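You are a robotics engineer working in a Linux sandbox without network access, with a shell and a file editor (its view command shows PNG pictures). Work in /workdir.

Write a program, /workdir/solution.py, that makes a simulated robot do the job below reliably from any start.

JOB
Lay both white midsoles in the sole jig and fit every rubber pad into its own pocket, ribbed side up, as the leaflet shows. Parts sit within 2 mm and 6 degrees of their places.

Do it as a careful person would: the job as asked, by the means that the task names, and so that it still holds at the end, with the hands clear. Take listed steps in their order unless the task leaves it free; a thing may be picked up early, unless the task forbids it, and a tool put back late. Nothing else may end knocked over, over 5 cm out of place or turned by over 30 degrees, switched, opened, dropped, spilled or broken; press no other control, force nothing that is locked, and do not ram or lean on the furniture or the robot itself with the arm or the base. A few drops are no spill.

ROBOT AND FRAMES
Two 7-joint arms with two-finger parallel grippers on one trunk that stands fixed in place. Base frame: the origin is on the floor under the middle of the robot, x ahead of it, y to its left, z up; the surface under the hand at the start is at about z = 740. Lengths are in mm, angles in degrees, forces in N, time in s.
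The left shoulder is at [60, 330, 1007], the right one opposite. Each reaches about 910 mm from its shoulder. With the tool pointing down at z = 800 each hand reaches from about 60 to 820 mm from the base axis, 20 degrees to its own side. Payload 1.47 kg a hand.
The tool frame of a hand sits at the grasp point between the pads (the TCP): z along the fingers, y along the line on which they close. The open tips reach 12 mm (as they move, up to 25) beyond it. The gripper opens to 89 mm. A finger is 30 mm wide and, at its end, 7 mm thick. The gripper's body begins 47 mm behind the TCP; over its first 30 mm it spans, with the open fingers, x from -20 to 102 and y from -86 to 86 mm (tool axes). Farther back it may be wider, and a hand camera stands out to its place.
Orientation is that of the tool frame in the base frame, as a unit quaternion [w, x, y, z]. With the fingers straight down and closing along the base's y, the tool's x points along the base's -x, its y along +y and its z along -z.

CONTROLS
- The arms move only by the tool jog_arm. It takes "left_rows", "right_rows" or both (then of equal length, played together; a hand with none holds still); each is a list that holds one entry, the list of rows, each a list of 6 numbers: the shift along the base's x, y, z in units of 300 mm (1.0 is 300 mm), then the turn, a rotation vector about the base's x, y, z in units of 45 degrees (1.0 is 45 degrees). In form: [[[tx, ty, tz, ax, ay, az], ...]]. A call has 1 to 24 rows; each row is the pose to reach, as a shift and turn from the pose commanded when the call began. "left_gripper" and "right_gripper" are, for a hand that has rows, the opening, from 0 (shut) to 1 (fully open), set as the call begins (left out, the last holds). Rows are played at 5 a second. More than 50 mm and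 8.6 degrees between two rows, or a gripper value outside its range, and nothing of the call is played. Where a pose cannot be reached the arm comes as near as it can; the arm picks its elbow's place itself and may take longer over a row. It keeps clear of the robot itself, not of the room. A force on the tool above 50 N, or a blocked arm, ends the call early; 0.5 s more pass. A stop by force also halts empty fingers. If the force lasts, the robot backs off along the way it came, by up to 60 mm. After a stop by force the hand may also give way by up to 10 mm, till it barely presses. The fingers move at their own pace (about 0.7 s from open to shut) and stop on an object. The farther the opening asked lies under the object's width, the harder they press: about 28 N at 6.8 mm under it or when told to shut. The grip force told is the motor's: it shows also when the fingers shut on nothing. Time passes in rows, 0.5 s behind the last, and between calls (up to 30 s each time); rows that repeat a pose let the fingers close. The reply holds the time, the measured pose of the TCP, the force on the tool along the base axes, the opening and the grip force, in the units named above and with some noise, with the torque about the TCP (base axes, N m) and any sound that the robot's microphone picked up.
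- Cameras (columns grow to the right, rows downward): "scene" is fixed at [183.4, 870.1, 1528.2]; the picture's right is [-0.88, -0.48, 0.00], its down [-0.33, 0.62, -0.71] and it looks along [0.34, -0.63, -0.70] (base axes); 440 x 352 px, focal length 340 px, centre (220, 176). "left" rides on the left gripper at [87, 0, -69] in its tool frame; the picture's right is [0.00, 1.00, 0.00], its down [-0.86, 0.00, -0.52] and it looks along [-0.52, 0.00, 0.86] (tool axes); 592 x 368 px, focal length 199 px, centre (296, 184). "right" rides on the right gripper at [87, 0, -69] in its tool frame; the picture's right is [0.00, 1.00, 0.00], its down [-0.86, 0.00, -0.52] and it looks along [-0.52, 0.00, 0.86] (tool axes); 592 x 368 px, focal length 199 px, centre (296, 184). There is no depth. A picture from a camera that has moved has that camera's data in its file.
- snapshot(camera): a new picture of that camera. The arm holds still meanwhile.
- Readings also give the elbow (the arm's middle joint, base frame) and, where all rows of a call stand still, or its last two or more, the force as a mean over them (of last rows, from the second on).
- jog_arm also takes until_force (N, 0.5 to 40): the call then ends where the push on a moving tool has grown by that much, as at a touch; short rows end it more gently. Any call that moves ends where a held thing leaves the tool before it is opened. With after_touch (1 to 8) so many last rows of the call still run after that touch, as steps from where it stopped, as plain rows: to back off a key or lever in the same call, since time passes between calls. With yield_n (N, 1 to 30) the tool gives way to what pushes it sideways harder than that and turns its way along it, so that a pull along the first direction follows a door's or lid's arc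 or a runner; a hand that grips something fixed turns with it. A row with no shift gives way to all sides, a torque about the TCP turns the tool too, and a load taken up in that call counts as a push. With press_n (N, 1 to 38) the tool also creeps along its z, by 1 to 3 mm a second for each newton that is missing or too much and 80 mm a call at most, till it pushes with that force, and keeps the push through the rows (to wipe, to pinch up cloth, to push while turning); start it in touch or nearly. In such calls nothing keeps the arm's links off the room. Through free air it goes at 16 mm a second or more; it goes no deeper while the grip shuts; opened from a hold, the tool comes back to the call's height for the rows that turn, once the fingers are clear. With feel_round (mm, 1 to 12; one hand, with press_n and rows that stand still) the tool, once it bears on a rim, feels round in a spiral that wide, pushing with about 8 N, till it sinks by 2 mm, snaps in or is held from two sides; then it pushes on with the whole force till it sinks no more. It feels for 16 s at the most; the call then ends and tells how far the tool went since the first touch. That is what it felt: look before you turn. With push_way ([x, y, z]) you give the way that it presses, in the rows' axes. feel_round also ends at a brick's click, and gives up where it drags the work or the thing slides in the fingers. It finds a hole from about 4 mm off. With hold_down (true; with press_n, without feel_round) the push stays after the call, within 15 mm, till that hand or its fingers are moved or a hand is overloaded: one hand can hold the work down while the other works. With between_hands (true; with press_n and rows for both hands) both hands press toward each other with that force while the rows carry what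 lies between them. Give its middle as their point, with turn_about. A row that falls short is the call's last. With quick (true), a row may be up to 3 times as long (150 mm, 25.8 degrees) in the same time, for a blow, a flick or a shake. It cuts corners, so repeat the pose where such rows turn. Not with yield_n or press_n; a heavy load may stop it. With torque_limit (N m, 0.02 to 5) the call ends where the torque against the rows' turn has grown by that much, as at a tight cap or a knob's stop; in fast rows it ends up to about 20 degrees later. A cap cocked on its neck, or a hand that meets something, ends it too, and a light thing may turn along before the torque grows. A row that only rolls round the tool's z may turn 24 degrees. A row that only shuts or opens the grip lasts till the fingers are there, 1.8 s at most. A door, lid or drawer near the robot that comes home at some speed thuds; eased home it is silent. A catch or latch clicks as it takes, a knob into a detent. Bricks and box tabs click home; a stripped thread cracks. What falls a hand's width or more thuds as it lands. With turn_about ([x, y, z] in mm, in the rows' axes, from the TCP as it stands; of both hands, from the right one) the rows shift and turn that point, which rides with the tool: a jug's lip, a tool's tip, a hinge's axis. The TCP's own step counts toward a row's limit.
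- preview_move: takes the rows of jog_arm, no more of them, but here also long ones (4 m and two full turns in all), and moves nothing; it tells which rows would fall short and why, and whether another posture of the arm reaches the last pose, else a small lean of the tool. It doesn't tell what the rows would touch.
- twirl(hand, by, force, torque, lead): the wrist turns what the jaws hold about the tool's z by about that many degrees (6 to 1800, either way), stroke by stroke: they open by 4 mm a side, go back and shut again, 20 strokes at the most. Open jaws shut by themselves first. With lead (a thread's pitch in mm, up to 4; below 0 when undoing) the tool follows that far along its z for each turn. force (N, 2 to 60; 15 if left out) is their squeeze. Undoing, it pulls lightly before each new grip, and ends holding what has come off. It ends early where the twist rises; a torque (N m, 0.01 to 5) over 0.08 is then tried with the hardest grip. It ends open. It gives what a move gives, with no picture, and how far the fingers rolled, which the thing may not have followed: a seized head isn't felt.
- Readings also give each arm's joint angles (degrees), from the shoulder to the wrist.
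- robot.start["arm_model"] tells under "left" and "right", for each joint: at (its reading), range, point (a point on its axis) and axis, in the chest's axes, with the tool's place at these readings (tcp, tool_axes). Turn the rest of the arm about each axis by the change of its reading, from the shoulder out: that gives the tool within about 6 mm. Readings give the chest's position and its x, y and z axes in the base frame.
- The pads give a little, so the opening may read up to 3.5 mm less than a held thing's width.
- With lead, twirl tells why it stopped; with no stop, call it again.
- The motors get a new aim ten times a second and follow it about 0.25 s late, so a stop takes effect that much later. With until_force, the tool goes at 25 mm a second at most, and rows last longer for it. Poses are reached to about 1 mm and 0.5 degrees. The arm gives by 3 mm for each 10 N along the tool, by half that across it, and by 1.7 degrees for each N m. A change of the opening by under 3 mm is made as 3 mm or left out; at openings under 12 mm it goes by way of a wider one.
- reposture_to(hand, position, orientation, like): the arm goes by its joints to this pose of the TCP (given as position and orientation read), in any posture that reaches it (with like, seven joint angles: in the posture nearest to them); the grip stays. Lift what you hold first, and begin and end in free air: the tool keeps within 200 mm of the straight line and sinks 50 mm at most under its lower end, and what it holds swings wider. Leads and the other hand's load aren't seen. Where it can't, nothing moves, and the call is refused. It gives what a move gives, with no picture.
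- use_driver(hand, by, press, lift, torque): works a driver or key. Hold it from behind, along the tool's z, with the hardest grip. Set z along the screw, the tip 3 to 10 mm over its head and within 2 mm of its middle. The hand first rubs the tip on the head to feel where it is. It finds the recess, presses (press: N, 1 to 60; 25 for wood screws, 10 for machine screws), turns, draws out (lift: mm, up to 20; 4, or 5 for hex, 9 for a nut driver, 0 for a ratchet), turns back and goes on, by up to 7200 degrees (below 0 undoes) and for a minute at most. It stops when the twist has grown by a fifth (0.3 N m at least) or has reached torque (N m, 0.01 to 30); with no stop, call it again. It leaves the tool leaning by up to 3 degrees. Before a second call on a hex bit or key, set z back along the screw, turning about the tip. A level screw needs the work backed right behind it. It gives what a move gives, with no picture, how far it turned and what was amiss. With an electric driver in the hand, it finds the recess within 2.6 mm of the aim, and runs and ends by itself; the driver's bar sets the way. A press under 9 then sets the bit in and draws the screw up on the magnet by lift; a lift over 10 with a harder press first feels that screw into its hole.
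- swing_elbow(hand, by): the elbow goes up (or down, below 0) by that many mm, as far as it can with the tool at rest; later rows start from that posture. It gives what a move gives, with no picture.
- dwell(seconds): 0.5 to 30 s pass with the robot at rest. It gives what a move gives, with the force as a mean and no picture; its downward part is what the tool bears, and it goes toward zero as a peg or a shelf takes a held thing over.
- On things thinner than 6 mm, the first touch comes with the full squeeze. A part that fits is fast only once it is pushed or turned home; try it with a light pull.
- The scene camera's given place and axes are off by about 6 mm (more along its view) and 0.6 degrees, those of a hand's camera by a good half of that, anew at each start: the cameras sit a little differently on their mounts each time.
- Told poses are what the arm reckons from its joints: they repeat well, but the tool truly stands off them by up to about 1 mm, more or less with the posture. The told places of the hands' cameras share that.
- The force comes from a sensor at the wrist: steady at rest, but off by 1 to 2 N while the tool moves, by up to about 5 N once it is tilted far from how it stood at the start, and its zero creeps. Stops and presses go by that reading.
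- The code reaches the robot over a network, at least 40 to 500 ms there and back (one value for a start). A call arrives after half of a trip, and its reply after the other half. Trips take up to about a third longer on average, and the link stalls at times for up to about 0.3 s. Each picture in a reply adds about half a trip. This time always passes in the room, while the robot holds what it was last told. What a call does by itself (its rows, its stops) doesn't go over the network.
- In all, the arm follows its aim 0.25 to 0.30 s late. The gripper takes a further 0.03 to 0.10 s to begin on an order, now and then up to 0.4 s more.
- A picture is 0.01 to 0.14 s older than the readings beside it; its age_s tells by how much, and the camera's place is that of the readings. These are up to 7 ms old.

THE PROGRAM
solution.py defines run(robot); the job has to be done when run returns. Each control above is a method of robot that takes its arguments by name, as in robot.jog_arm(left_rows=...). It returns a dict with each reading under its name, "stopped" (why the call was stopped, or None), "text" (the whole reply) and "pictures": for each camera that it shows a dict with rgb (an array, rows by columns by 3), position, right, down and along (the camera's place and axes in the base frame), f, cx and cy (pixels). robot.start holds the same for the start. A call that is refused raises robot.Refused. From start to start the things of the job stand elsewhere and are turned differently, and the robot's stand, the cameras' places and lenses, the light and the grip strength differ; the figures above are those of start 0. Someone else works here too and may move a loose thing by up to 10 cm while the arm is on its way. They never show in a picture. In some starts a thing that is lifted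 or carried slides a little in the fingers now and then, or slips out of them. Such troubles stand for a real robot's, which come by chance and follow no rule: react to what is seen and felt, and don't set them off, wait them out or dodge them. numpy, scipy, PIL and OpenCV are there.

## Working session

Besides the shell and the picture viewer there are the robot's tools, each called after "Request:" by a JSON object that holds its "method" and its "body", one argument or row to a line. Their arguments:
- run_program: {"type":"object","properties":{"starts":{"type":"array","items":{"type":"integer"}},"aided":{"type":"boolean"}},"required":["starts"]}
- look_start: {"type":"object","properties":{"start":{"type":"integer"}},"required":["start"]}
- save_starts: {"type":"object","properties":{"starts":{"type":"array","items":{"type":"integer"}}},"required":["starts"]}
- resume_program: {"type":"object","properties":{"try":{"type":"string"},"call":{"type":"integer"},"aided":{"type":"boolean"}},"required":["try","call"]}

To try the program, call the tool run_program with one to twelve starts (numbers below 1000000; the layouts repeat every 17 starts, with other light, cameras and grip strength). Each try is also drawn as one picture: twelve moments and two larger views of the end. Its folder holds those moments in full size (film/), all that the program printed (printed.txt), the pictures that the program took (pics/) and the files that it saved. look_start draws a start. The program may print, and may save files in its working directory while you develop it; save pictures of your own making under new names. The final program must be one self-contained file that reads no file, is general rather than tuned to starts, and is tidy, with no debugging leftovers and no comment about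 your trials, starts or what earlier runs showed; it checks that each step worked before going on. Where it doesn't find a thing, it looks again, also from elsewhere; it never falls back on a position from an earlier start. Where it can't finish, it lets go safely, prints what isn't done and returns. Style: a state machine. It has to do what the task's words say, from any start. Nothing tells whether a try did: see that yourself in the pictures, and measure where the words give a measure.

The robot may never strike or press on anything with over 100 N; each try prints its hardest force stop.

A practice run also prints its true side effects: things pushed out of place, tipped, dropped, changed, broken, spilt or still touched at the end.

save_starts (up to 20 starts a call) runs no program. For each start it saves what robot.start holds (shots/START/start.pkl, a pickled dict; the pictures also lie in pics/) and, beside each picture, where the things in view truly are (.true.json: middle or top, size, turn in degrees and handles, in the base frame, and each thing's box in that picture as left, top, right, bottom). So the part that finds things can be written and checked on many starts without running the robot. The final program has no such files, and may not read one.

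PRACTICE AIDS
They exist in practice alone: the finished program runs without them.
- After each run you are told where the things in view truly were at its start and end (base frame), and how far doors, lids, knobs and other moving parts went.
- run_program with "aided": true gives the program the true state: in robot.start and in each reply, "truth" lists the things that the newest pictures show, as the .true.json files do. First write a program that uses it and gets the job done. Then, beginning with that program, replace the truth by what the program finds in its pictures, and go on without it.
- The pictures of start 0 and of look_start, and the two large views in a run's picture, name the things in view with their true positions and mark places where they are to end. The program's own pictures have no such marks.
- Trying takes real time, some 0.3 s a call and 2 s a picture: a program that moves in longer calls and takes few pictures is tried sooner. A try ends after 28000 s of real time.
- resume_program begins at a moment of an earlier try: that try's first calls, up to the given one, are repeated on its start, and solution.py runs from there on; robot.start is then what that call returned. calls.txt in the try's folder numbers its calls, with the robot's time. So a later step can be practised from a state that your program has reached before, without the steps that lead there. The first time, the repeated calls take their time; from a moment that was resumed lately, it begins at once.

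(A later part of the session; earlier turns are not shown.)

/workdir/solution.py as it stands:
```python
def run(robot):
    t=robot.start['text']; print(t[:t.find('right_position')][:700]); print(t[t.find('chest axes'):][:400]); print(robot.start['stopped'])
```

```bash
cd /workdir && ls && python build.py final && wc -l solution.py && cat build.py && cat ed.py && cat dbg.py
```

```text
a.txt
avg.py
b.txt
ba1.py
bak
build.py
colstat.py
core.py
dbg.py
dev.py
drops.py
ed.py
exp_rec.py
geo.py
jig_outline.pkl
lg.py
lib0.py
lib1.py
m1.png
m2.png
mounts.pkl
o0.txt
o1.txt
pad_avg.pkl
pics
pins.npy
play.py
pockets.pkl
polys.py
res.py
runs
shots
sole_avg.npy
solution.py
src
srch.py
st.py
start0
t0.py
t1.py
t10.py
t11.py
t12.py
t13.py
t14.py
t15.py
t16.py
t17.py
t18.py
t19.py
t2.py
t20.py
t21.py
t22.py
t23.py
t24.py
t25.py
t26.py
t3.py
t30.py
t31.py
t32.py
t33.py
t34.py
t35.py
t4.py
t5.py
t6.py
t7.py
t8.py
t9.py
tab.py
v0.png
v1.png
v2.png
v3.png
v4.png
v5.png
v6.png
v7.png
v8.png
v9.py
viz.py
2007 solution.py
import sys,glob
parts=sorted(glob.glob('/workdir/src/[a-h]_*.py'))
core=''.join(open(p).read() for p in parts)
open('/workdir/core.py','w').write(core)
if len(sys.argv)>1:
    extra=''.join(open(p).read() for p in sys.argv[1:] if p!='final')
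    open('/workdir/solution.py','w').write(core+extra)
def sub(path,a,b,n=1):
    s=open(path).read(); assert s.count(a)>=1,(path,a); assert n!=1 or s.count(a)==1,(path,a,s.count(a)); open(path,'w').write(s.replace(a,b))
A,B,C,D,E,F,G=['src/'+n+'.py' for n in 'a_model b_vision c_arm d_room e_find f_plan g_job'.split()]


# ---- development harness
import pickle, sys, time, traceback
_LOG = []
_fit_edges = fit_edges
def _r(x, n=1): return np.round(x, n).tolist()
def fit_edges(views, edges, start, *a, **k):
    f = _fit_edges(views, edges, start, *a, **k)
    who = sys._getframe(1).f_code.co_name
    if who in ('fit_beds', 'refit_sole', 'fit_held', 'shows_seated', 'approach'):
        print('     fit', who, 'q', round(f.quality, 2), 'n', f.count, 'mis', round(f.misfit, 2), 'd', _r(f.place - np.array(start)))
        _LOG.append(dict(kind='fit', who=who, state=_J[0].state, part=_J[0].thing and _J[0].thing.kind, fit=tuple(f), start=np.array(start), shot=_J[0].shots - 1))
    return f
_J = [None]; _HOOK = []
class Spy:
    def __init__(s, robot): s.r = robot; s.start = robot.start; s.last = robot.start; s.Refused = robot.Refused; s.n = 0
    def __getattr__(s, name):
        def call(**k):
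            j = _J[0]
            if _HOOK and name == 'jog_arm':
                r = _HOOK[0](s, j, k)
                if r: return r
            r = getattr(s.r, name)(**k); s.n += 1
            if name == 'snapshot':
                j.shots += 1; a = j.arm
                if j.shots == 1: print('     keys', list(r))
                if j.state in ('grip', 'aim', 'check', 'recover') and j.thing and r.get('truth'):
                    at = j.load.place(a.pose) if j.load else j.thing.place
                    ts = [t for t in r['truth'] if j.thing.kind in t['name'] and 'jig' not in t['name']]
                    if ts:
                        t = min(ts, key=lambda t: np.linalg.norm(np.array(t['centre']) - at[:3]))
                        print('     truth', t['name'], 'off', _r(np.array(t['centre']) - at[:3] - (0, 0, j.thing.shape.height / 2)), 'tilt', t['tilt'], 'z', t['foot_top_z'])
                _LOG.append(dict(kind='shot', state=j.state, hand=k['camera'], pic=r['pictures'][k['camera']], mount=a.mount, call=s.n, told=(a.pose.world(a.eye), a.lens @ a.pose.axes.T), truth=r.get('truth'),
                                 reply={q: v for q, v in a.reply.items() if q not in ('pictures', 'truth', 'text', 'arm_model')},
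                                 thing=j.thing and (j.thing.kind, j.thing.side, j.thing.place.copy()), load=j.load and j.load.place(a.pose),
                                 jig=j.room.jig, soles=dict(j.room.soles), fitted=set(j.room.fitted), side=j.plan and j.plan.side, table=j.room.table,
                                 loose=[(t.kind, t.side, t.place.copy(), t is j.thing) for t in j.room.loose], leaflet=j.room.leaflet, lookalikes=[(t.kind, t.place.copy()) for t in j.room.lookalikes]))
            else:
                s.last = r
                if r['stopped'] and 'until_force' not in k: print('     STOP', name, r['stopped'])
                if name == 'jog_arm' and 'out of reach' in r['text']: print('     NOTE', [x for x in r['text'].split('\n') if 'out of reach' in x], r[j.arm.name + '_joint angles'])
                if 'until_force' in k:
                    h = j.arm.name; print('     touch', _r(r[h + '_position'], 2), 'f', _r(r[h + '_wrist_force']), 'w', r[h + '_gripper_width'], '' if r['stopped'] else 'NONE')
                if name != 'jog_arm': print('     ', name, r[j.arm.name + '_joint angles'], r['t'])
            return r
        return call
def _wrap_state(name):
    f = getattr(Job, name)
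    def g(self):
        self.state = name
        extra = ''
        if name in ('approach', 'rescue'):
            h = self.plan.hold; extra = f'{self.thing.kind} {self.thing.side} at {_r(self.thing.place)} {h.arm.name} line {h.grip.line:.0f} w {h.grip.width:.1f} flip {h.flip} pitch {h.pitch} depth {h.depth:.1f} -> {self.plan.side} {_r(self.plan.goal)}'
        if name == 'insert':
            seat = self.room.seat(self.thing.kind, self.plan.side); p, t = putting_pose(self.room, self.arm, self.load, seat, self.arm.opening)
            extra = f'want {p and _r(p.xyz, 2)} tilt {t} w {self.arm.opening}'
        if name == 'choose' and self.tries.get('said') != self.tries['surveys', None]:
            self.tries['said'] = self.tries['surveys', None]
            extra = f'table {self.room.table:.2f} jig {self.room.jig is not None and _r(self.room.jig[:4])} leaflet {self.room.leaflet is not None and _r(self.room.leaflet[:4])} ' + str([(t.kind, round(float(t.score), 1), _r(t.place[:2], 0)) for t in self.room.loose])
        print(f'[{self.robot.n} t={self.robot.last["t"]:.0f}] {name} {extra}')
        return f(self)
    g.__name__ = name
    setattr(Job, name, g)
for _n in 'start survey calibrate take_stock choose locate gauge_bed search approach grip carry lay_down aim insert check recover inspect finish rescue topple'.split():
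    if hasattr(Job, _n): _wrap_state(_n)
def _wrap_find(C):
    f = C.find
    def g(self):
        t0 = time.time(); ok = f(self); t = self.thing; m = t.shape.middle(t.place)
        ts = [x for l in _LOG[-8:] if l['kind'] == 'shot' and l['state'] == 'search' for x in l['truth'] or [] if t.kind in x['name'] and 'jig' not in x['name']][::-1]
        tr = min(ts, key=lambda x: round(np.linalg.norm(np.array(x['centre']) - m) / 10)) if ts else None
        print(f"found {t.kind} {ok} astray {t.astray} at {_r(m, 0)} tilt {tilt_of(t.place):.0f} in {time.time() - t0:.0f}s; truth", tr and (_r(np.array(tr['centre']) - m, 0), tr['tilt']))
        return ok
    C.find = g
_wrap_find(PadFinder); _wrap_find(SoleFinder)
_print = print
_OUT = None
def print(*a, **k):
    k.pop('file', None); _print(*a, file=_OUT, **k); _OUT.flush()
    t = str(a[0]) if a else ''
    if not t.startswith((' ', '[')) and not t.endswith('is in'): _print(f'[{_J[0].robot.n}]', t.replace('hand stopped on its way', '').replace('; the commanded pose is now the measured one', '').replace('the held thing left the tool', 'SLIP'), **k)
def _make(spy): return Job(spy)
def run(robot):
    global _OUT; _OUT = open('full.txt', 'w')
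    j = _make(Spy(robot)); j.shots = 0; _J[0] = j
    try: j.run()
    except Exception: print(traceback.format_exc())
    pickle.dump(_LOG, open('log.pkl', 'wb'))
```

```bash
cd /workdir && cat src/g_job.py
```

```text
# ---------------------------------------------------------------- the job

SURVEY_SPOTS, SURVEY_HEIGHT = ((375, 100), (635, 100), (665, 420), (395, 420)), 295.0
PARKING_SPOT, PARKING_HEIGHT = (480.0, 470.0), 210.0
WOUND_UP = 80.0
NUDGES, PUSHES = ((0, 0), (1.3, 0), (-1.3, 0), (0, 1.2), (0, -1.2)), (5, 11)
PADS = ORDER[1:]
LIMITS = {'surveys': 14, 'calibrations': 6, 'inspections': 5, 'setbacks': 60, 'goes at one kind of part': 30}


class Setback(Exception):
    """A step has not worked, but the job can go on."""


class GiveUp(Exception):
    """The job cannot be finished."""


class Job:
    """The state machine: each state is a method that returns the next one.

    survey > calibrate > take_stock > choose > locate > approach > grip > carry > aim > insert > check > choose ...
    A part that lies badly for its seat goes from carry to lay_down and is taken up anew. A setback leads to recover.
    When all parts are in, choose > inspect > finish.
    """

    def __init__(self, robot):
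        self.robot, self.room = robot, Room()
        self.arms = [Arm(robot, name) for name in ('left', 'right')]
        self.arm, self.parked, self.uncalibrated = self.arms[0], set(), list(self.arms)
        self.survey_views, self.decoys, self.dropped, self.tries = [], [], set(), Counter()
        self.thing = self.plan = self.load = None
        self.grip_width, self.balks, self.survey_due = 0.0, 0, True

    def run(self):
        state = self.start
        while state:
            try:
                state = state()
            except (Setback, self.robot.Refused) as trouble:
                print(f'{state.__name__}: {trouble}')
                state = self.recover
            except GiveUp as trouble:
                print(f'Giving up: {trouble}')
                state = self.finish

    def count(self, what, of=None):
        self.tries[what, of] += 1
        if self.tries[what, of] > LIMITS[what]:
            raise GiveUp(f'too many {what}')
        return self.tries[what, of]

    # ------------------------------------------------------------ moving and looking

    @property
    def carried(self):
        return self.load.points if self.load else NO_LOAD

    def move(self, *goals, opening=None):
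        why = self.arm.move(*goals, opening=opening)
        if why:
            raise Setback(f'the {self.arm.name} hand stopped on its way ({why})')

    def rise(self):
        self.move(self.room.lifted(self.arm.aim, self.arm.opening, self.carried))

    def travel(self, goal, opening=None):
        """Takes the hand to a pose. The fingers move on the way or, if they have no room for that, at its end."""
        arm = self.arm
        self.parked.discard(arm)
        if arm.swivel > 70 and arm.winding < WOUND_UP:
            arm.raise_elbow()
        way = self.room.route(arm, goal, arm.opening if opening is None else opening, self.carried)
        if way is not None:
            self.move(*way, opening=opening)
        elif opening is not None:
            self.travel(goal)
            arm.set_opening(opening)
        else:
            raise Setback(f'no way for the {arm.name} hand')

    def park(self):
        arm = self.arm
        if arm not in self.parked:
            spot = np.r_[np.multiply(PARKING_SPOT, (1, arm.side)), self.room.table + PARKING_HEIGHT]
            turn = np.clip(arm.side * (arm.aim.yaw - arm.outward(arm.aim.xyz)), 40, 320)
            self.travel(upright(spot, arm.outward(spot) + arm.side * turn))
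            if arm.winding > WOUND_UP / 3:
                arm.reposture()
            self.parked.add(arm)

    def use(self, arm):
        """Makes this the working arm; the other one gets out of its way."""
        for self.arm in sorted(self.arms, key=lambda other: other is arm):
            if self.arm is not arm or arm.winding > WOUND_UP:
                self.park()

    def best_sight(self, target, height, ahead, arms=None, about_yaw=0.0, leeway=180):
        """The arm that gets the best view of the target, and its pose for that."""
        options = []
        for arm in arms or self.arms:
            yaws = arm.outward(target) + arm.side * np.arange(30, 331, 30)
            pose, cost = self.room.sight(arm, target, height, ahead, yaws[np.abs(wrap(yaws - about_yaw)) <= leeway])
            options.append((cost + (0 if arm is self.arm else 25), arm, pose))
        return min(options, key=lambda option: option[0])[1:]

    def look_from(self, arm, pose):
        if pose is None:
            raise Setback('no hand can get a view')
        self.use(arm)
        self.travel(pose, FULL_OPENING)
        return arm.look()

    def look_at(self, *args, **options):
        return self.look_from(*self.best_sight(*args, **options))

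    def feel_height(self, xy, z, force):
        """The height of a surface that should be near z, felt with the shut fingers."""
        arm = self.arm
        poses = (Pose(np.r_[xy, z], arm.aim.yaw, lean * heading(arm.outward(xy))) for lean in range(0, 31, 3))
        poses = (pose.moved(*(pose.xyz - pose.world((0, 0, tip_length(0))))[:2], pose.overhang(0)) for pose in poses)
        pose = next((pose for pose in map(arm.unwound, poses) if workable(self.room, arm, pose, 0)), None)
        if pose is None:
            raise Setback('a surface to be felt is out of reach')
        self.travel(pose.moved(z=13), 0)
        arm.touch(pose.moved(z=-9), force)
        height = arm.pose.xyz[2] - arm.pose.overhang(0)
        self.rise()
        return height

    def fit_beds(self, view):
        """The jig's place, by the lines around its empty beds."""
        lines = [shape_of('jig').lines[side] for side in self.room.open_sides('sole')]
        return fit_edges([view], lines, self.room.jig, (3, 3, 0, 2, 0, 0), (6, 3, 1.5))

    def sole_edges(self, side):
        sole = shape_of('sole', side)
        return [sole.rim, *(lip for kind, lip in sole.lips.items() if (kind, side) not in self.room.fitted)]

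    def refit_sole(self, view, side):
        """Measures a midsole in the jig anew; tells whether it is still where it was."""
        view = copy(view)
        self.room.hide_fitted(view, PADS)
        fit = fit_edges([view], self.sole_edges(side), self.room.soles[side], (2, 2, 0, 1, 0, 0), (3.5, 2, 1.5))
        if fit.quality > 0.6:
            self.room.soles[side] = fit.place
        return fit.quality > 0.6

    def fit_held(self, place):
        """Looks how the part sits in the fingers. The jaws square up a pad, which leaves one way for it to be off."""
        thing, view = self.thing, self.arm.look()
        spread = (1.5, 0.1, 0, 0.1, 0, 0) if thing.kind != 'sole' else (1.5, 1.5, 1.5, 2, 1, 1) if self.load else (1.5, 1.5, 0, 2, 0, 0)
        return view, fit_edges([view], thing.shape.edges, place, spread, (2.5, 1.5, 1), self.arm.pose.yaw)

    def look_again(self, why):
        """What is known of the table does not hold any more."""
        self.survey_due = True
        return Setback(why)

    # ------------------------------------------------------------ getting to know the table

    def start(self):
        for self.arm in self.arms:
            self.move(self.arm.aim.at_z(max(self.arm.aim.xyz[2], self.room.table + SURVEY_HEIGHT)))
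        return self.survey

    def survey(self):
        """Pictures of the whole table from above, each time from somewhat other spots; finds leaflet and jig."""
        room, again = self.room, self.count('surveys') - 1
        aside = 25 * heading(135 * again)
        self.survey_views = []
        for arm in self.arms:
            self.use(arm)
            for spot in SURVEY_SPOTS:
                xyz = np.r_[(spot + aside) * (1, arm.side), room.table + SURVEY_HEIGHT]
                self.travel(upright(xyz, arm.outward(xyz) + arm.side * 25), FULL_OPENING)
                self.survey_views.append((arm, arm.look()))
        self.place_leaflet()
        self.place_jig()
        self.survey_due = False
        return self.calibrate

    def place_leaflet(self):
        place, score = find_leaflet([view for _, view in self.survey_views if view.eye[0] > 480], self.room.table)
        if score > 0.4:
            self.room.leaflet = place

    def place_jig(self):
        """Finds the jig by the lines on it or, once those are covered, by a midsole that lies in it."""
        room, side = self.room, next(iter(self.room.soles), None)
        for _, view in sorted(self.survey_views, key=lambda pair: abs(pair[1].eye[1])):
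            if side is None:
                shape = shape_of('jig')
                fit = find_part(view, shape, sheet_before(view, room.table + JIG_HEIGHT, 2.5), range(0, 360, 4))
            else:
                shape = shape_of('sole', side)
                sheet = Sheet(room.soles[side], 280, room.table + JIG_HEIGHT + SOLE_HEIGHT, 2.5)
                fit = find_part(view, shape, sheet, room.jig[3] + np.arange(-44, 45, 4), self.sole_edges(side))
            if fit.quality > 0.7 and fit.count > 150:
                place = flat_place(shifted(fit.place, -shape.seat, 0), room.table, fit.place[3])
                if side is None or max(apart(place, room.jig)) > 3:
                    room.jig = place
                    room.soles = {side: room.seat('sole', side) for side in room.soles}
                room.middle = room.jig if room.middle is None else room.middle
                return
        raise self.look_again('the jig is not to be seen')

    def calibrate(self):
        """Finds how one hand's camera sits on its mount, with the empty jig as the gauge."""
        if not self.uncalibrated:
            return self.take_stock
        self.count('calibrations')
        room, arm, jig = self.room, self.uncalibrated[-1], shape_of('jig')
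        self.use(arm)
        views, places = [], []
        for turn in (40, 130, 230, 320):
            middle = room.jig[:3] + (0, 0, JIG_HEIGHT)
            pose, _ = room.sight(arm, middle, 190, 60, [arm.outward(middle) + arm.side * turn])
            if pose is not None:
                self.travel(pose, FULL_OPENING)
                views.append(arm.look())
                places.append(fit_edges(views[-1:], jig.edges, room.jig, (9, 9, 6, 4, 0.7, 0.7), (12, 6, 3, 2, 1.5)))
        if len(views) < 3 or min(fit.quality for fit in places) < 0.7:
            raise self.look_again('the jig is not where it was seen')
        places = [fit.place for fit in places]
        _, room.jig, gap = calibrate_mount(views, places, room.table)
        if gap > 0.45:
            raise self.look_again('the pictures of the jig do not agree')
        table = self.feel_height(shifted(room.jig, (0, -17), 0)[:2], room.table + JIG_HEIGHT + 4, 2) - JIG_HEIGHT
        if abs(table - room.table) > 3.5:
            raise self.look_again('the jig is not where it was seen')
        room.table = table if len(self.uncalibrated) == 2 else (table + room.table) / 2
        arm.mount, room.jig, _ = calibrate_mount(views, places, table)
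        room.jig[2] = room.table
        self.uncalibrated.pop()
        return self.calibrate

    def take_stock(self):
        """Finds the loose midsoles and pads in the survey's pictures."""
        room, views = self.room, [view for _, view in self.survey_views]
        for arm, view in self.survey_views:
            view.eye, view.axes = view.camera(arm.mount)
        self.place_leaflet()
        for view in views:
            room.hide_fitted(view, PADS)
            if room.leaflet is not None:
                view.hide(room.leaflet_solid(), 3)
        room.loose = [sole for side in room.open_sides('sole') for sole in self.loose_sole(views, side)]
        room.loose += self.loose_pads(views)
        return self.choose

    def loose_sole(self, views, side):
        """The midsole for this side, as a list of one or none. One that has fallen may be a poor fit."""
        room, found = self.room, []
        for view in sorted(views, key=lambda view: abs(view.eye[1])):
            fit = find_part(view, shape_of('sole', side), sheet_before(view, room.table + SOLE_HEIGHT, 2.5), range(0, 360, 5))
            sole = Thing('sole', flat_place(fit.place, room.table, fit.place[3]), side, fit.quality * (fit.count > 250))
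            sole.astray = 'sole' in self.dropped
            if sole.score > 0.78:
                return [sole]
            found += [sole] if sole.astray else []
        return sorted(found, key=lambda sole: -sole.score)[:1]

    def loose_pads(self, views):
        """Of each kind, as many of the likeliest patches as pads are still missing."""
        room, chosen = self.room, []
        taken = [shape_of('jig').footprint(room.jig), *(sole.shape.footprint(sole.place) for sole in room.loose)]
        pads = gather_pads([blob for view in views for blob in
                            pad_blobs(view, sheet_before(view, room.table + 6, 2.0), taken)], room.table)
        real = [pad for pad in pads if pad.score > 1]
        for pad in pads:
            xy, away = pad.place[None, :2], apart(pad.place, room.middle)[0]
            pad.score *= np.clip(np.exp((440 - away) / 45), 0.05, 1) * (xy[0, 0] > 205 and away < 620)
            pad.score *= 0.3 ** sum(gap_outside(outline, xy)[0] < 12 for outline in taken)
            pad.score *= 0.3 ** sum(pad.is_like(other) for other in self.decoys)
            pad.astray = pad.kind in self.dropped and not any(pad.is_like(other) for other in room.lookalikes)
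        for kind in PADS:
            best = sorted((pad for pad in pads if pad.kind == kind and pad.score > 0.03), key=lambda pad: -pad.score)
            chosen += best[:len(room.open_sides(kind))]
        if not self.dropped:
            room.lookalikes = [pad for pad in real if pad not in chosen]
        return chosen

    # ------------------------------------------------------------ one part

    def choose(self):
        """Takes the next part in the leaflet's order."""
        if self.survey_due:
            return self.survey
        kind = next((kind for kind in ORDER if self.room.open_sides(kind)), None)
        if kind is None:
            return self.inspect
        things = [thing for thing in self.room.loose if thing.kind == kind]
        if not things:
            return self.survey
        self.count('goes at one kind of part', kind)
        last = self.thing.place if self.thing else self.room.jig
        self.thing = min(things, key=lambda thing: apart(thing.place, last)[0])
        return self.search if self.thing.astray else self.locate

    def locate(self):
        """Looks at the part from near by and plans its move."""
        thing, before = self.thing, self.thing.place
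        if not (self.locate_sole() if thing.kind == 'sole' else self.locate_pad()):
            self.decoys.append(thing)
            raise self.look_again(f'no {thing.kind} where one was expected')
        if apart(thing.place, before)[0] > 12:
            thing.failed_lines.clear()
        self.plan = plan_move(self.room, self.arms, thing)
        if self.plan is None:
            raise self.look_again(f'no way to take the {thing.kind}')
< truncated lines 314-348 >
... apart(other.place, thing.place)[0] < 95:
                (side, fit), *_ = identify_pad(view, other.kind, other.place)[0]
                if fit.quality > 0.8 and fit.count > 120:
                    other.side, other.place = side, fit.place
        return True

    def gauge_bed(self):
        """Measures a midsole's bed with the hand that will bring it, since the midsole will hide it."""
        hold, seat, room = self.plan.hold, self.plan.goal, self.room
        view = self.look_at(seat[:3], 165, 55, [hold.arm], hold.pose(seat).yaw, 62)
        room.hide_fitted(view, ORDER)
        fit = self.fit_beds(view)
        if fit.quality < 0.7:
            raise self.look_again('the jig is no longer where it was')
        room.jig = fit.place
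        return self.approach

    def approach(self):
        """Brings the open fingers over the part and makes sure that it is still there."""
        thing, hold = self.thing, self.plan.hold
        thing.failed_lines.append(hold.grip.line)
        self.use(hold.arm)
        self.travel(self.room.lifted(hold.pose(thing.place).moved(z=20), hold.opening), hold.opening)
        view = self.arm.look()
        self.room.hide_fitted(view, PADS)
        fit = fit_edges([view], thing.shape.edges, thing.place, (2, 2, 0, 2, 0, 0), (3.5, 2, 1.2))
        shift, turn = apart(fit.place, thing.place)
        if fit.quality < 0.55 or shift > 4 or turn > 6:
            raise Setback(f'the {thing.kind} is no longer where it was')
        thing.place = fit.place
        return self.grip

    def grip(self):
        """Feels for the table beside the part, shuts the fingers at the right height and sees how the part sits."""
        thing, hold, arm = self.thing, self.plan.hold, self.arm
        pose = hold.pose(thing.place)
        down = pose.at_z(thing.place[2] + pose.overhang(arm.opening))
        self.move(self.room.lifted(pose, arm.opening), down.moved(z=thing.shape.height + 4))
        arm.touch(down.moved(z=-3), 2)
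        ground = arm.pose.xyz[2] - arm.pose.overhang(arm.opening)
        if ground > thing.place[2] + thing.shape.height - 3.5:
            raise Setback(f'the fingers have no room beside the {thing.kind}')
        place = flat_place(thing.place, ground if abs(ground - thing.place[2]) < 2.5 else thing.place[2], thing.place[3])
        pose = hold.pose(place)
        self.move(pose.at_z(max(pose.xyz[2], ground + pose.overhang(hold.grip.width) + 0.5)))
        self.shut()
        across = heading(arm.pose.yaw + 90)
        place[:2] += across * (across @ (arm.pose.xyz - pose.xyz)[:2])
        if self.plan.side is not None:
            place[3] += arm.pose.yaw - pose.yaw
            _, fit = self.fit_held(place)
            if fit.quality < 0.5:
                self.let_go()
                raise Setback(f'the {thing.kind} does not show between the fingers')
            place = fit.place
        self.load = Load(thing.shape, place, arm.pose)
        return self.carry

    def shut(self):
        """Shuts the fingers on the part, and lets go again if what they hold is not as wide as it should be."""
        width = self.plan.hold.grip.width
        self.arm.set_opening(0)
        self.grip_width, self.balks = self.arm.opening, 0
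        if abs(self.grip_width + 1.5 - width) > (0.4 * width if self.plan.side is None else 2.5):
            self.let_go()
            raise Setback(f'the {self.thing.kind} is not between the fingers as it should be')

    def let_go(self):
        self.arm.set_opening(max(self.arm.opening + 7, self.plan.hold.opening if self.load is None else 0))
        self.load = None
        self.rise()

    def check_grip(self):
        if abs(self.arm.opening - self.grip_width) > (2 if self.plan.side is not None else 0.5 * self.grip_width):
            raise Setback(f'the grip on the {self.thing.kind} has changed')

    def putting_pose(self, place):
        pose, _ = putting_pose(self.room, self.arm, self.load, place, self.arm.opening)
        if pose is None:
            raise Setback(f'the place for the {self.thing.kind} is out of reach')
        return pose

    def carry(self):
        self.rise()
        self.check_grip()
        self.thing.failed_lines.clear()
        goal = self.plan.goal if self.plan.side is None else self.room.seat(self.thing.kind, self.plan.side)
        self.travel(self.room.lifted(self.putting_pose(goal), self.arm.opening, self.carried))
        self.check_grip()
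        return self.lay_down if self.plan.side is None else self.aim

    def lay_down(self):
        """Puts the part on the table. If it meets something too early at several spots, it hangs low in the fingers."""
        thing, arm, goal = self.thing, self.arm, self.plan.goal
        pose = self.putting_pose(goal)
        arm.touch(pose.moved(z=-6), 3)
        self.check_grip()
        early = arm.pose.xyz[2] - pose.xyz[2]
        if early > 6.5 + 12 * self.balks:
            self.balks += 1
            self.room.blocked_spots.append(goal[:2])
            raise Setback('something lies in the way')
        thing.astray |= early > 3
        thing.place = self.load.place(arm.pose)
        if not thing.astray:
            thing.place = flat_place(thing.place, self.room.table, thing.place[3])
        self.let_go()
        return self.choose

    def aim(self):
        """Sees the part in the fingers and its seat below it in one picture."""
        thing, room, place = self.thing, self.room, self.load.place(self.arm.pose)
        view, fit = self.fit_held(place)
        shift, turn = apart(fit.place, place)
        if thing.kind == 'sole' and fit.quality > 0.7 and max(shift, turn, tilt_of(fit.place - place)) < 2.5:
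            self.load = Load(thing.shape, fit.place, self.arm.pose)
        elif thing.kind == 'sole' or fit.quality < 0.4 or shift > 0.8:
            raise Setback(f'the {thing.kind} has slid in the fingers')
        view.hide(thing.shape.solid(fit.place))
        if room.soles:
            unmoved = self.refit_sole(view, -self.plan.side if thing.kind == 'sole' else self.plan.side)
        else:
            fit = self.fit_beds(view)
            unmoved = fit.quality > 0.6 and apart(fit.place, room.jig)[0] < 3
        if not unmoved:
            raise self.look_again('the jig is no longer where it was')
        return self.insert

    def insert(self):
        """Lowers the part until it meets something. If that is too high up, pushes harder, then tries to the side."""
        thing, arm = self.thing, self.arm
        seat = self.room.seat(thing.kind, self.plan.side)
        pose = self.putting_pose(seat)
        corner = seat[2] - pose.world(self.carried)[:, 2].min()
        entry = corner + (PIN_HEIGHT if thing.kind == 'sole' else POCKET_DEPTH)
        under_fingers = {'sole': 0.0, 'flex': PAD_HEIGHT}.get(thing.kind, POCKET_DEPTH)
        home = max(corner, seat[2] + under_fingers - pose.xyz[2] + pose.overhang(arm.opening + 1.5))
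        for nudge in NUDGES:
            at = pose.moved(*turned(nudge, pose.yaw))
            self.move(arm.aim.at_z(max(arm.aim.xyz[2], at.xyz[2] + entry + 3)), at.moved(z=entry + 3))
            for force in PUSHES[:1 if thing.kind == 'sole' else 2]:
                arm.touch(at.moved(z=home - 7), force)
                self.check_grip()
                short = arm.pose.xyz[2] - pose.xyz[2] - home
                if short < -4:
                    raise self.look_again('nothing was felt where the seat should be')
                if short < min(2.2, (entry - home) / 2):
                    return self.check
        raise Setback(f'the {thing.kind} does not go into its seat')

    def check(self):
        """Sees whether the part lies in its seat. A pad that the fingers did not take all the way is pressed home."""
        kind, side, room = self.thing.kind, self.plan.side, self.room
        if kind == 'sole':
            room.soles[side] = room.seat('sole', side)
        room.fitted.add((kind, side))
        room.loose.remove(self.thing)
        if self.load:
            self.let_go()
        home = self.press(kind, side) if kind == 'flex' or (self.thing.astray and kind != 'sole') else True
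        self.move(self.arm.aim.moved(z=15), opening=70)
        if not (home and self.shows_seated(self.arm.look(), kind, side)):
            self.confirm(kind, side, home)
        print(f'{kind} {side:+d} is in')
        return self.choose

    def press(self, kind, side):
        """Presses on a pad; tells whether its top lies as high as it should."""
        point = shifted(self.room.seat(kind, side), shape_of(kind, side).grips[0].point, PAD_HEIGHT)
        return abs(self.feel_height(point[:2], point[2], 8) - point[2]) < 1.8

    def look_over(self, side):
        return self.look_at(self.room.soles[side][:3] + (0, 0, SOLE_HEIGHT), 150, 55)

    def shows_seated(self, view, kind, side):
        room = self.room
        if not self.refit_sole(view, side):
            return False
        seat, place = room.seat(kind, side), room.soles[side]
        if kind != 'sole':
            view = copy(view)
            room.hide_fitted(view, PADS, but=(kind, side))
            rim = shape_of(kind, side).rim._replace(foot=POCKET_DEPTH)
            place, quality, *_ = fit_edges([view], [rim], seat, (2, 2, 0, 3, 0, 0), (2.5, 1.5, 1))
            if quality < 0.55 or not pocket_filled(view, kind, side, room.soles[side]):
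                return False
        shift, turn = apart(place, seat)
        return shift < (3 if kind == 'sole' else 1.6) and turn < 4

    def confirm(self, kind, side, home=True):
        """Settles a doubt about a part by a look from above and by pressing. One that is not in its seat is astray."""
        room, view = self.room, self.look_over(side)
        if home and self.shows_seated(view, kind, side):
            return
        if kind != 'sole':
            if not self.refit_sole(view, side):
                raise self.look_again('the jig is no longer where it was')
            if pocket_filled(view, kind, side, room.soles[side]) and self.press(kind, side):
                return
        self.thing, self.plan = Thing(kind, room.seat(kind, side), side), None
        room.loose.append(self.thing)
        room.fitted.remove((kind, side))
        if kind == 'sole':
            del room.soles[side]
        self.lose()
        raise Setback(f'the {kind} does not lie in its seat')

    # ------------------------------------------------------------ trouble, and the end

    def lose(self):
        self.thing.astray, self.load = True, None
        self.dropped.add(self.thing.kind)

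    def recover(self):
        """Gets the hand up, and whatever it holds back onto the table."""
        self.count('setbacks')
        arm, thing = self.arm, self.thing
        if self.load:
            arm.set_opening(0)
            place = self.load.place(arm.pose)
            if arm.opening < 4:
                thing.place = flat_place(place, self.room.table, place[3])
                self.lose()
        self.rise()
        if not self.load:
            return self.choose
        self.grip_width = arm.opening
        goal = shifting_goal(self.room, thing, self.plan.hold, self.load, np.r_[place[:3], place[3], self.plan.goal[4:]])
        if goal is None:
            raise GiveUp(f'no free place for the {thing.kind}')
        self.plan = Plan(self.plan.hold, goal, None)
        return self.carry

    def search(self):
        """Looks from three sides for a part that is astray, and tells how it lies."""
        thing, room = self.thing, self.room
        finder = (SoleFinder if thing.kind == 'sole' else PadFinder)(room, thing)
        first = None
        for turn in (0, 120, 240):
            about = {} if first is None else {'about_yaw': first + turn, 'leeway': 40}
            arm, pose = self.best_sight(finder.near, finder.height, 85, **about)
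            if pose is not None or first is None:
                finder.add(self.look_from(arm, pose))
                first = pose.yaw if first is None else first
        if not finder.find():
            self.decoys.append(thing)
            raise self.look_again(f'the {thing.kind} that fell is not to be seen')
        if not thing.astray:
            return self.locate
        if self.plan and self.plan.side in room.open_sides(thing.kind) and tilt_of(thing.place) < 25:
            off_seat = thing.shape.middle(thing.place) - thing.shape.middle(room.seat(thing.kind, self.plan.side))
            if np.linalg.norm(off_seat) < 4.5 and finder.right_side_up():
                return self.check
        self.plan = Rescue(room, self.arms, thing).plan()
        if self.plan is None:
            raise self.look_again(f'no way to take the {thing.kind} as it lies')
        return self.topple if isinstance(self.plan, Push) else self.rescue

    def topple(self):
        """Tips over a pad that stands on edge, away from its ribs."""
        thing, (arm, begin, end) = self.thing, self.plan
        self.plan = None
        self.use(arm)
        self.travel(begin, 0)
        thing.place = flat_place(end.xyz, self.room.table, thing.place[3])
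        arm.move(end, stride=5)
        self.rise()
        return self.choose

    def rescue(self):
        """Takes up a part that is astray."""
        thing, hold = self.thing, self.plan.hold
        thing.failed_lines.append(hold.grip.line)
        self.use(hold.arm)
        arm, pose = hold.arm, hold.pose(thing.place)
        self.travel(self.room.lifted(pose, hold.opening), hold.opening)
        if arm.touch(pose, 2):
            self.move(arm.aim.moved(z=0.8 + pose.overhang(hold.grip.width) - pose.overhang(arm.opening)))
        self.shut()
        self.load = Load(thing.shape, thing.place, arm.pose)
        return self.carry

    def inspect(self):
        """Looks over both soles from above."""
        self.count('inspections')
        for side in SIDES:
            view = self.look_over(side)
            if not self.refit_sole(view, side):
                raise self.look_again('the jig is no longer where it was')
            for kind in PADS:
                if not self.shows_seated(view, kind, side):
                    self.confirm(kind, side)
        return self.finish

    def finish(self):
        """Lets go of anything held, takes the hands back to where they began and tells what is left undone."""
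        for self.arm in sorted(self.arms, key=lambda arm: arm is not self.arm):
            try:
                if self.load:
                    self.arm.touch(self.arm.aim.at_z(self.room.table), 3)
                    self.let_go()
                self.park()
                self.travel(self.arm.home, FULL_OPENING)
            except (Setback, self.robot.Refused) as trouble:
                print(f'finish: {trouble}')
        undone = [f'{kind} {side:+d}' for kind in ORDER for side in self.room.open_sides(kind)]
        print('Not done: ' + ', '.join(undone) if undone else 'All parts are in their places.')


def run(robot):
    Job(robot).run()
```

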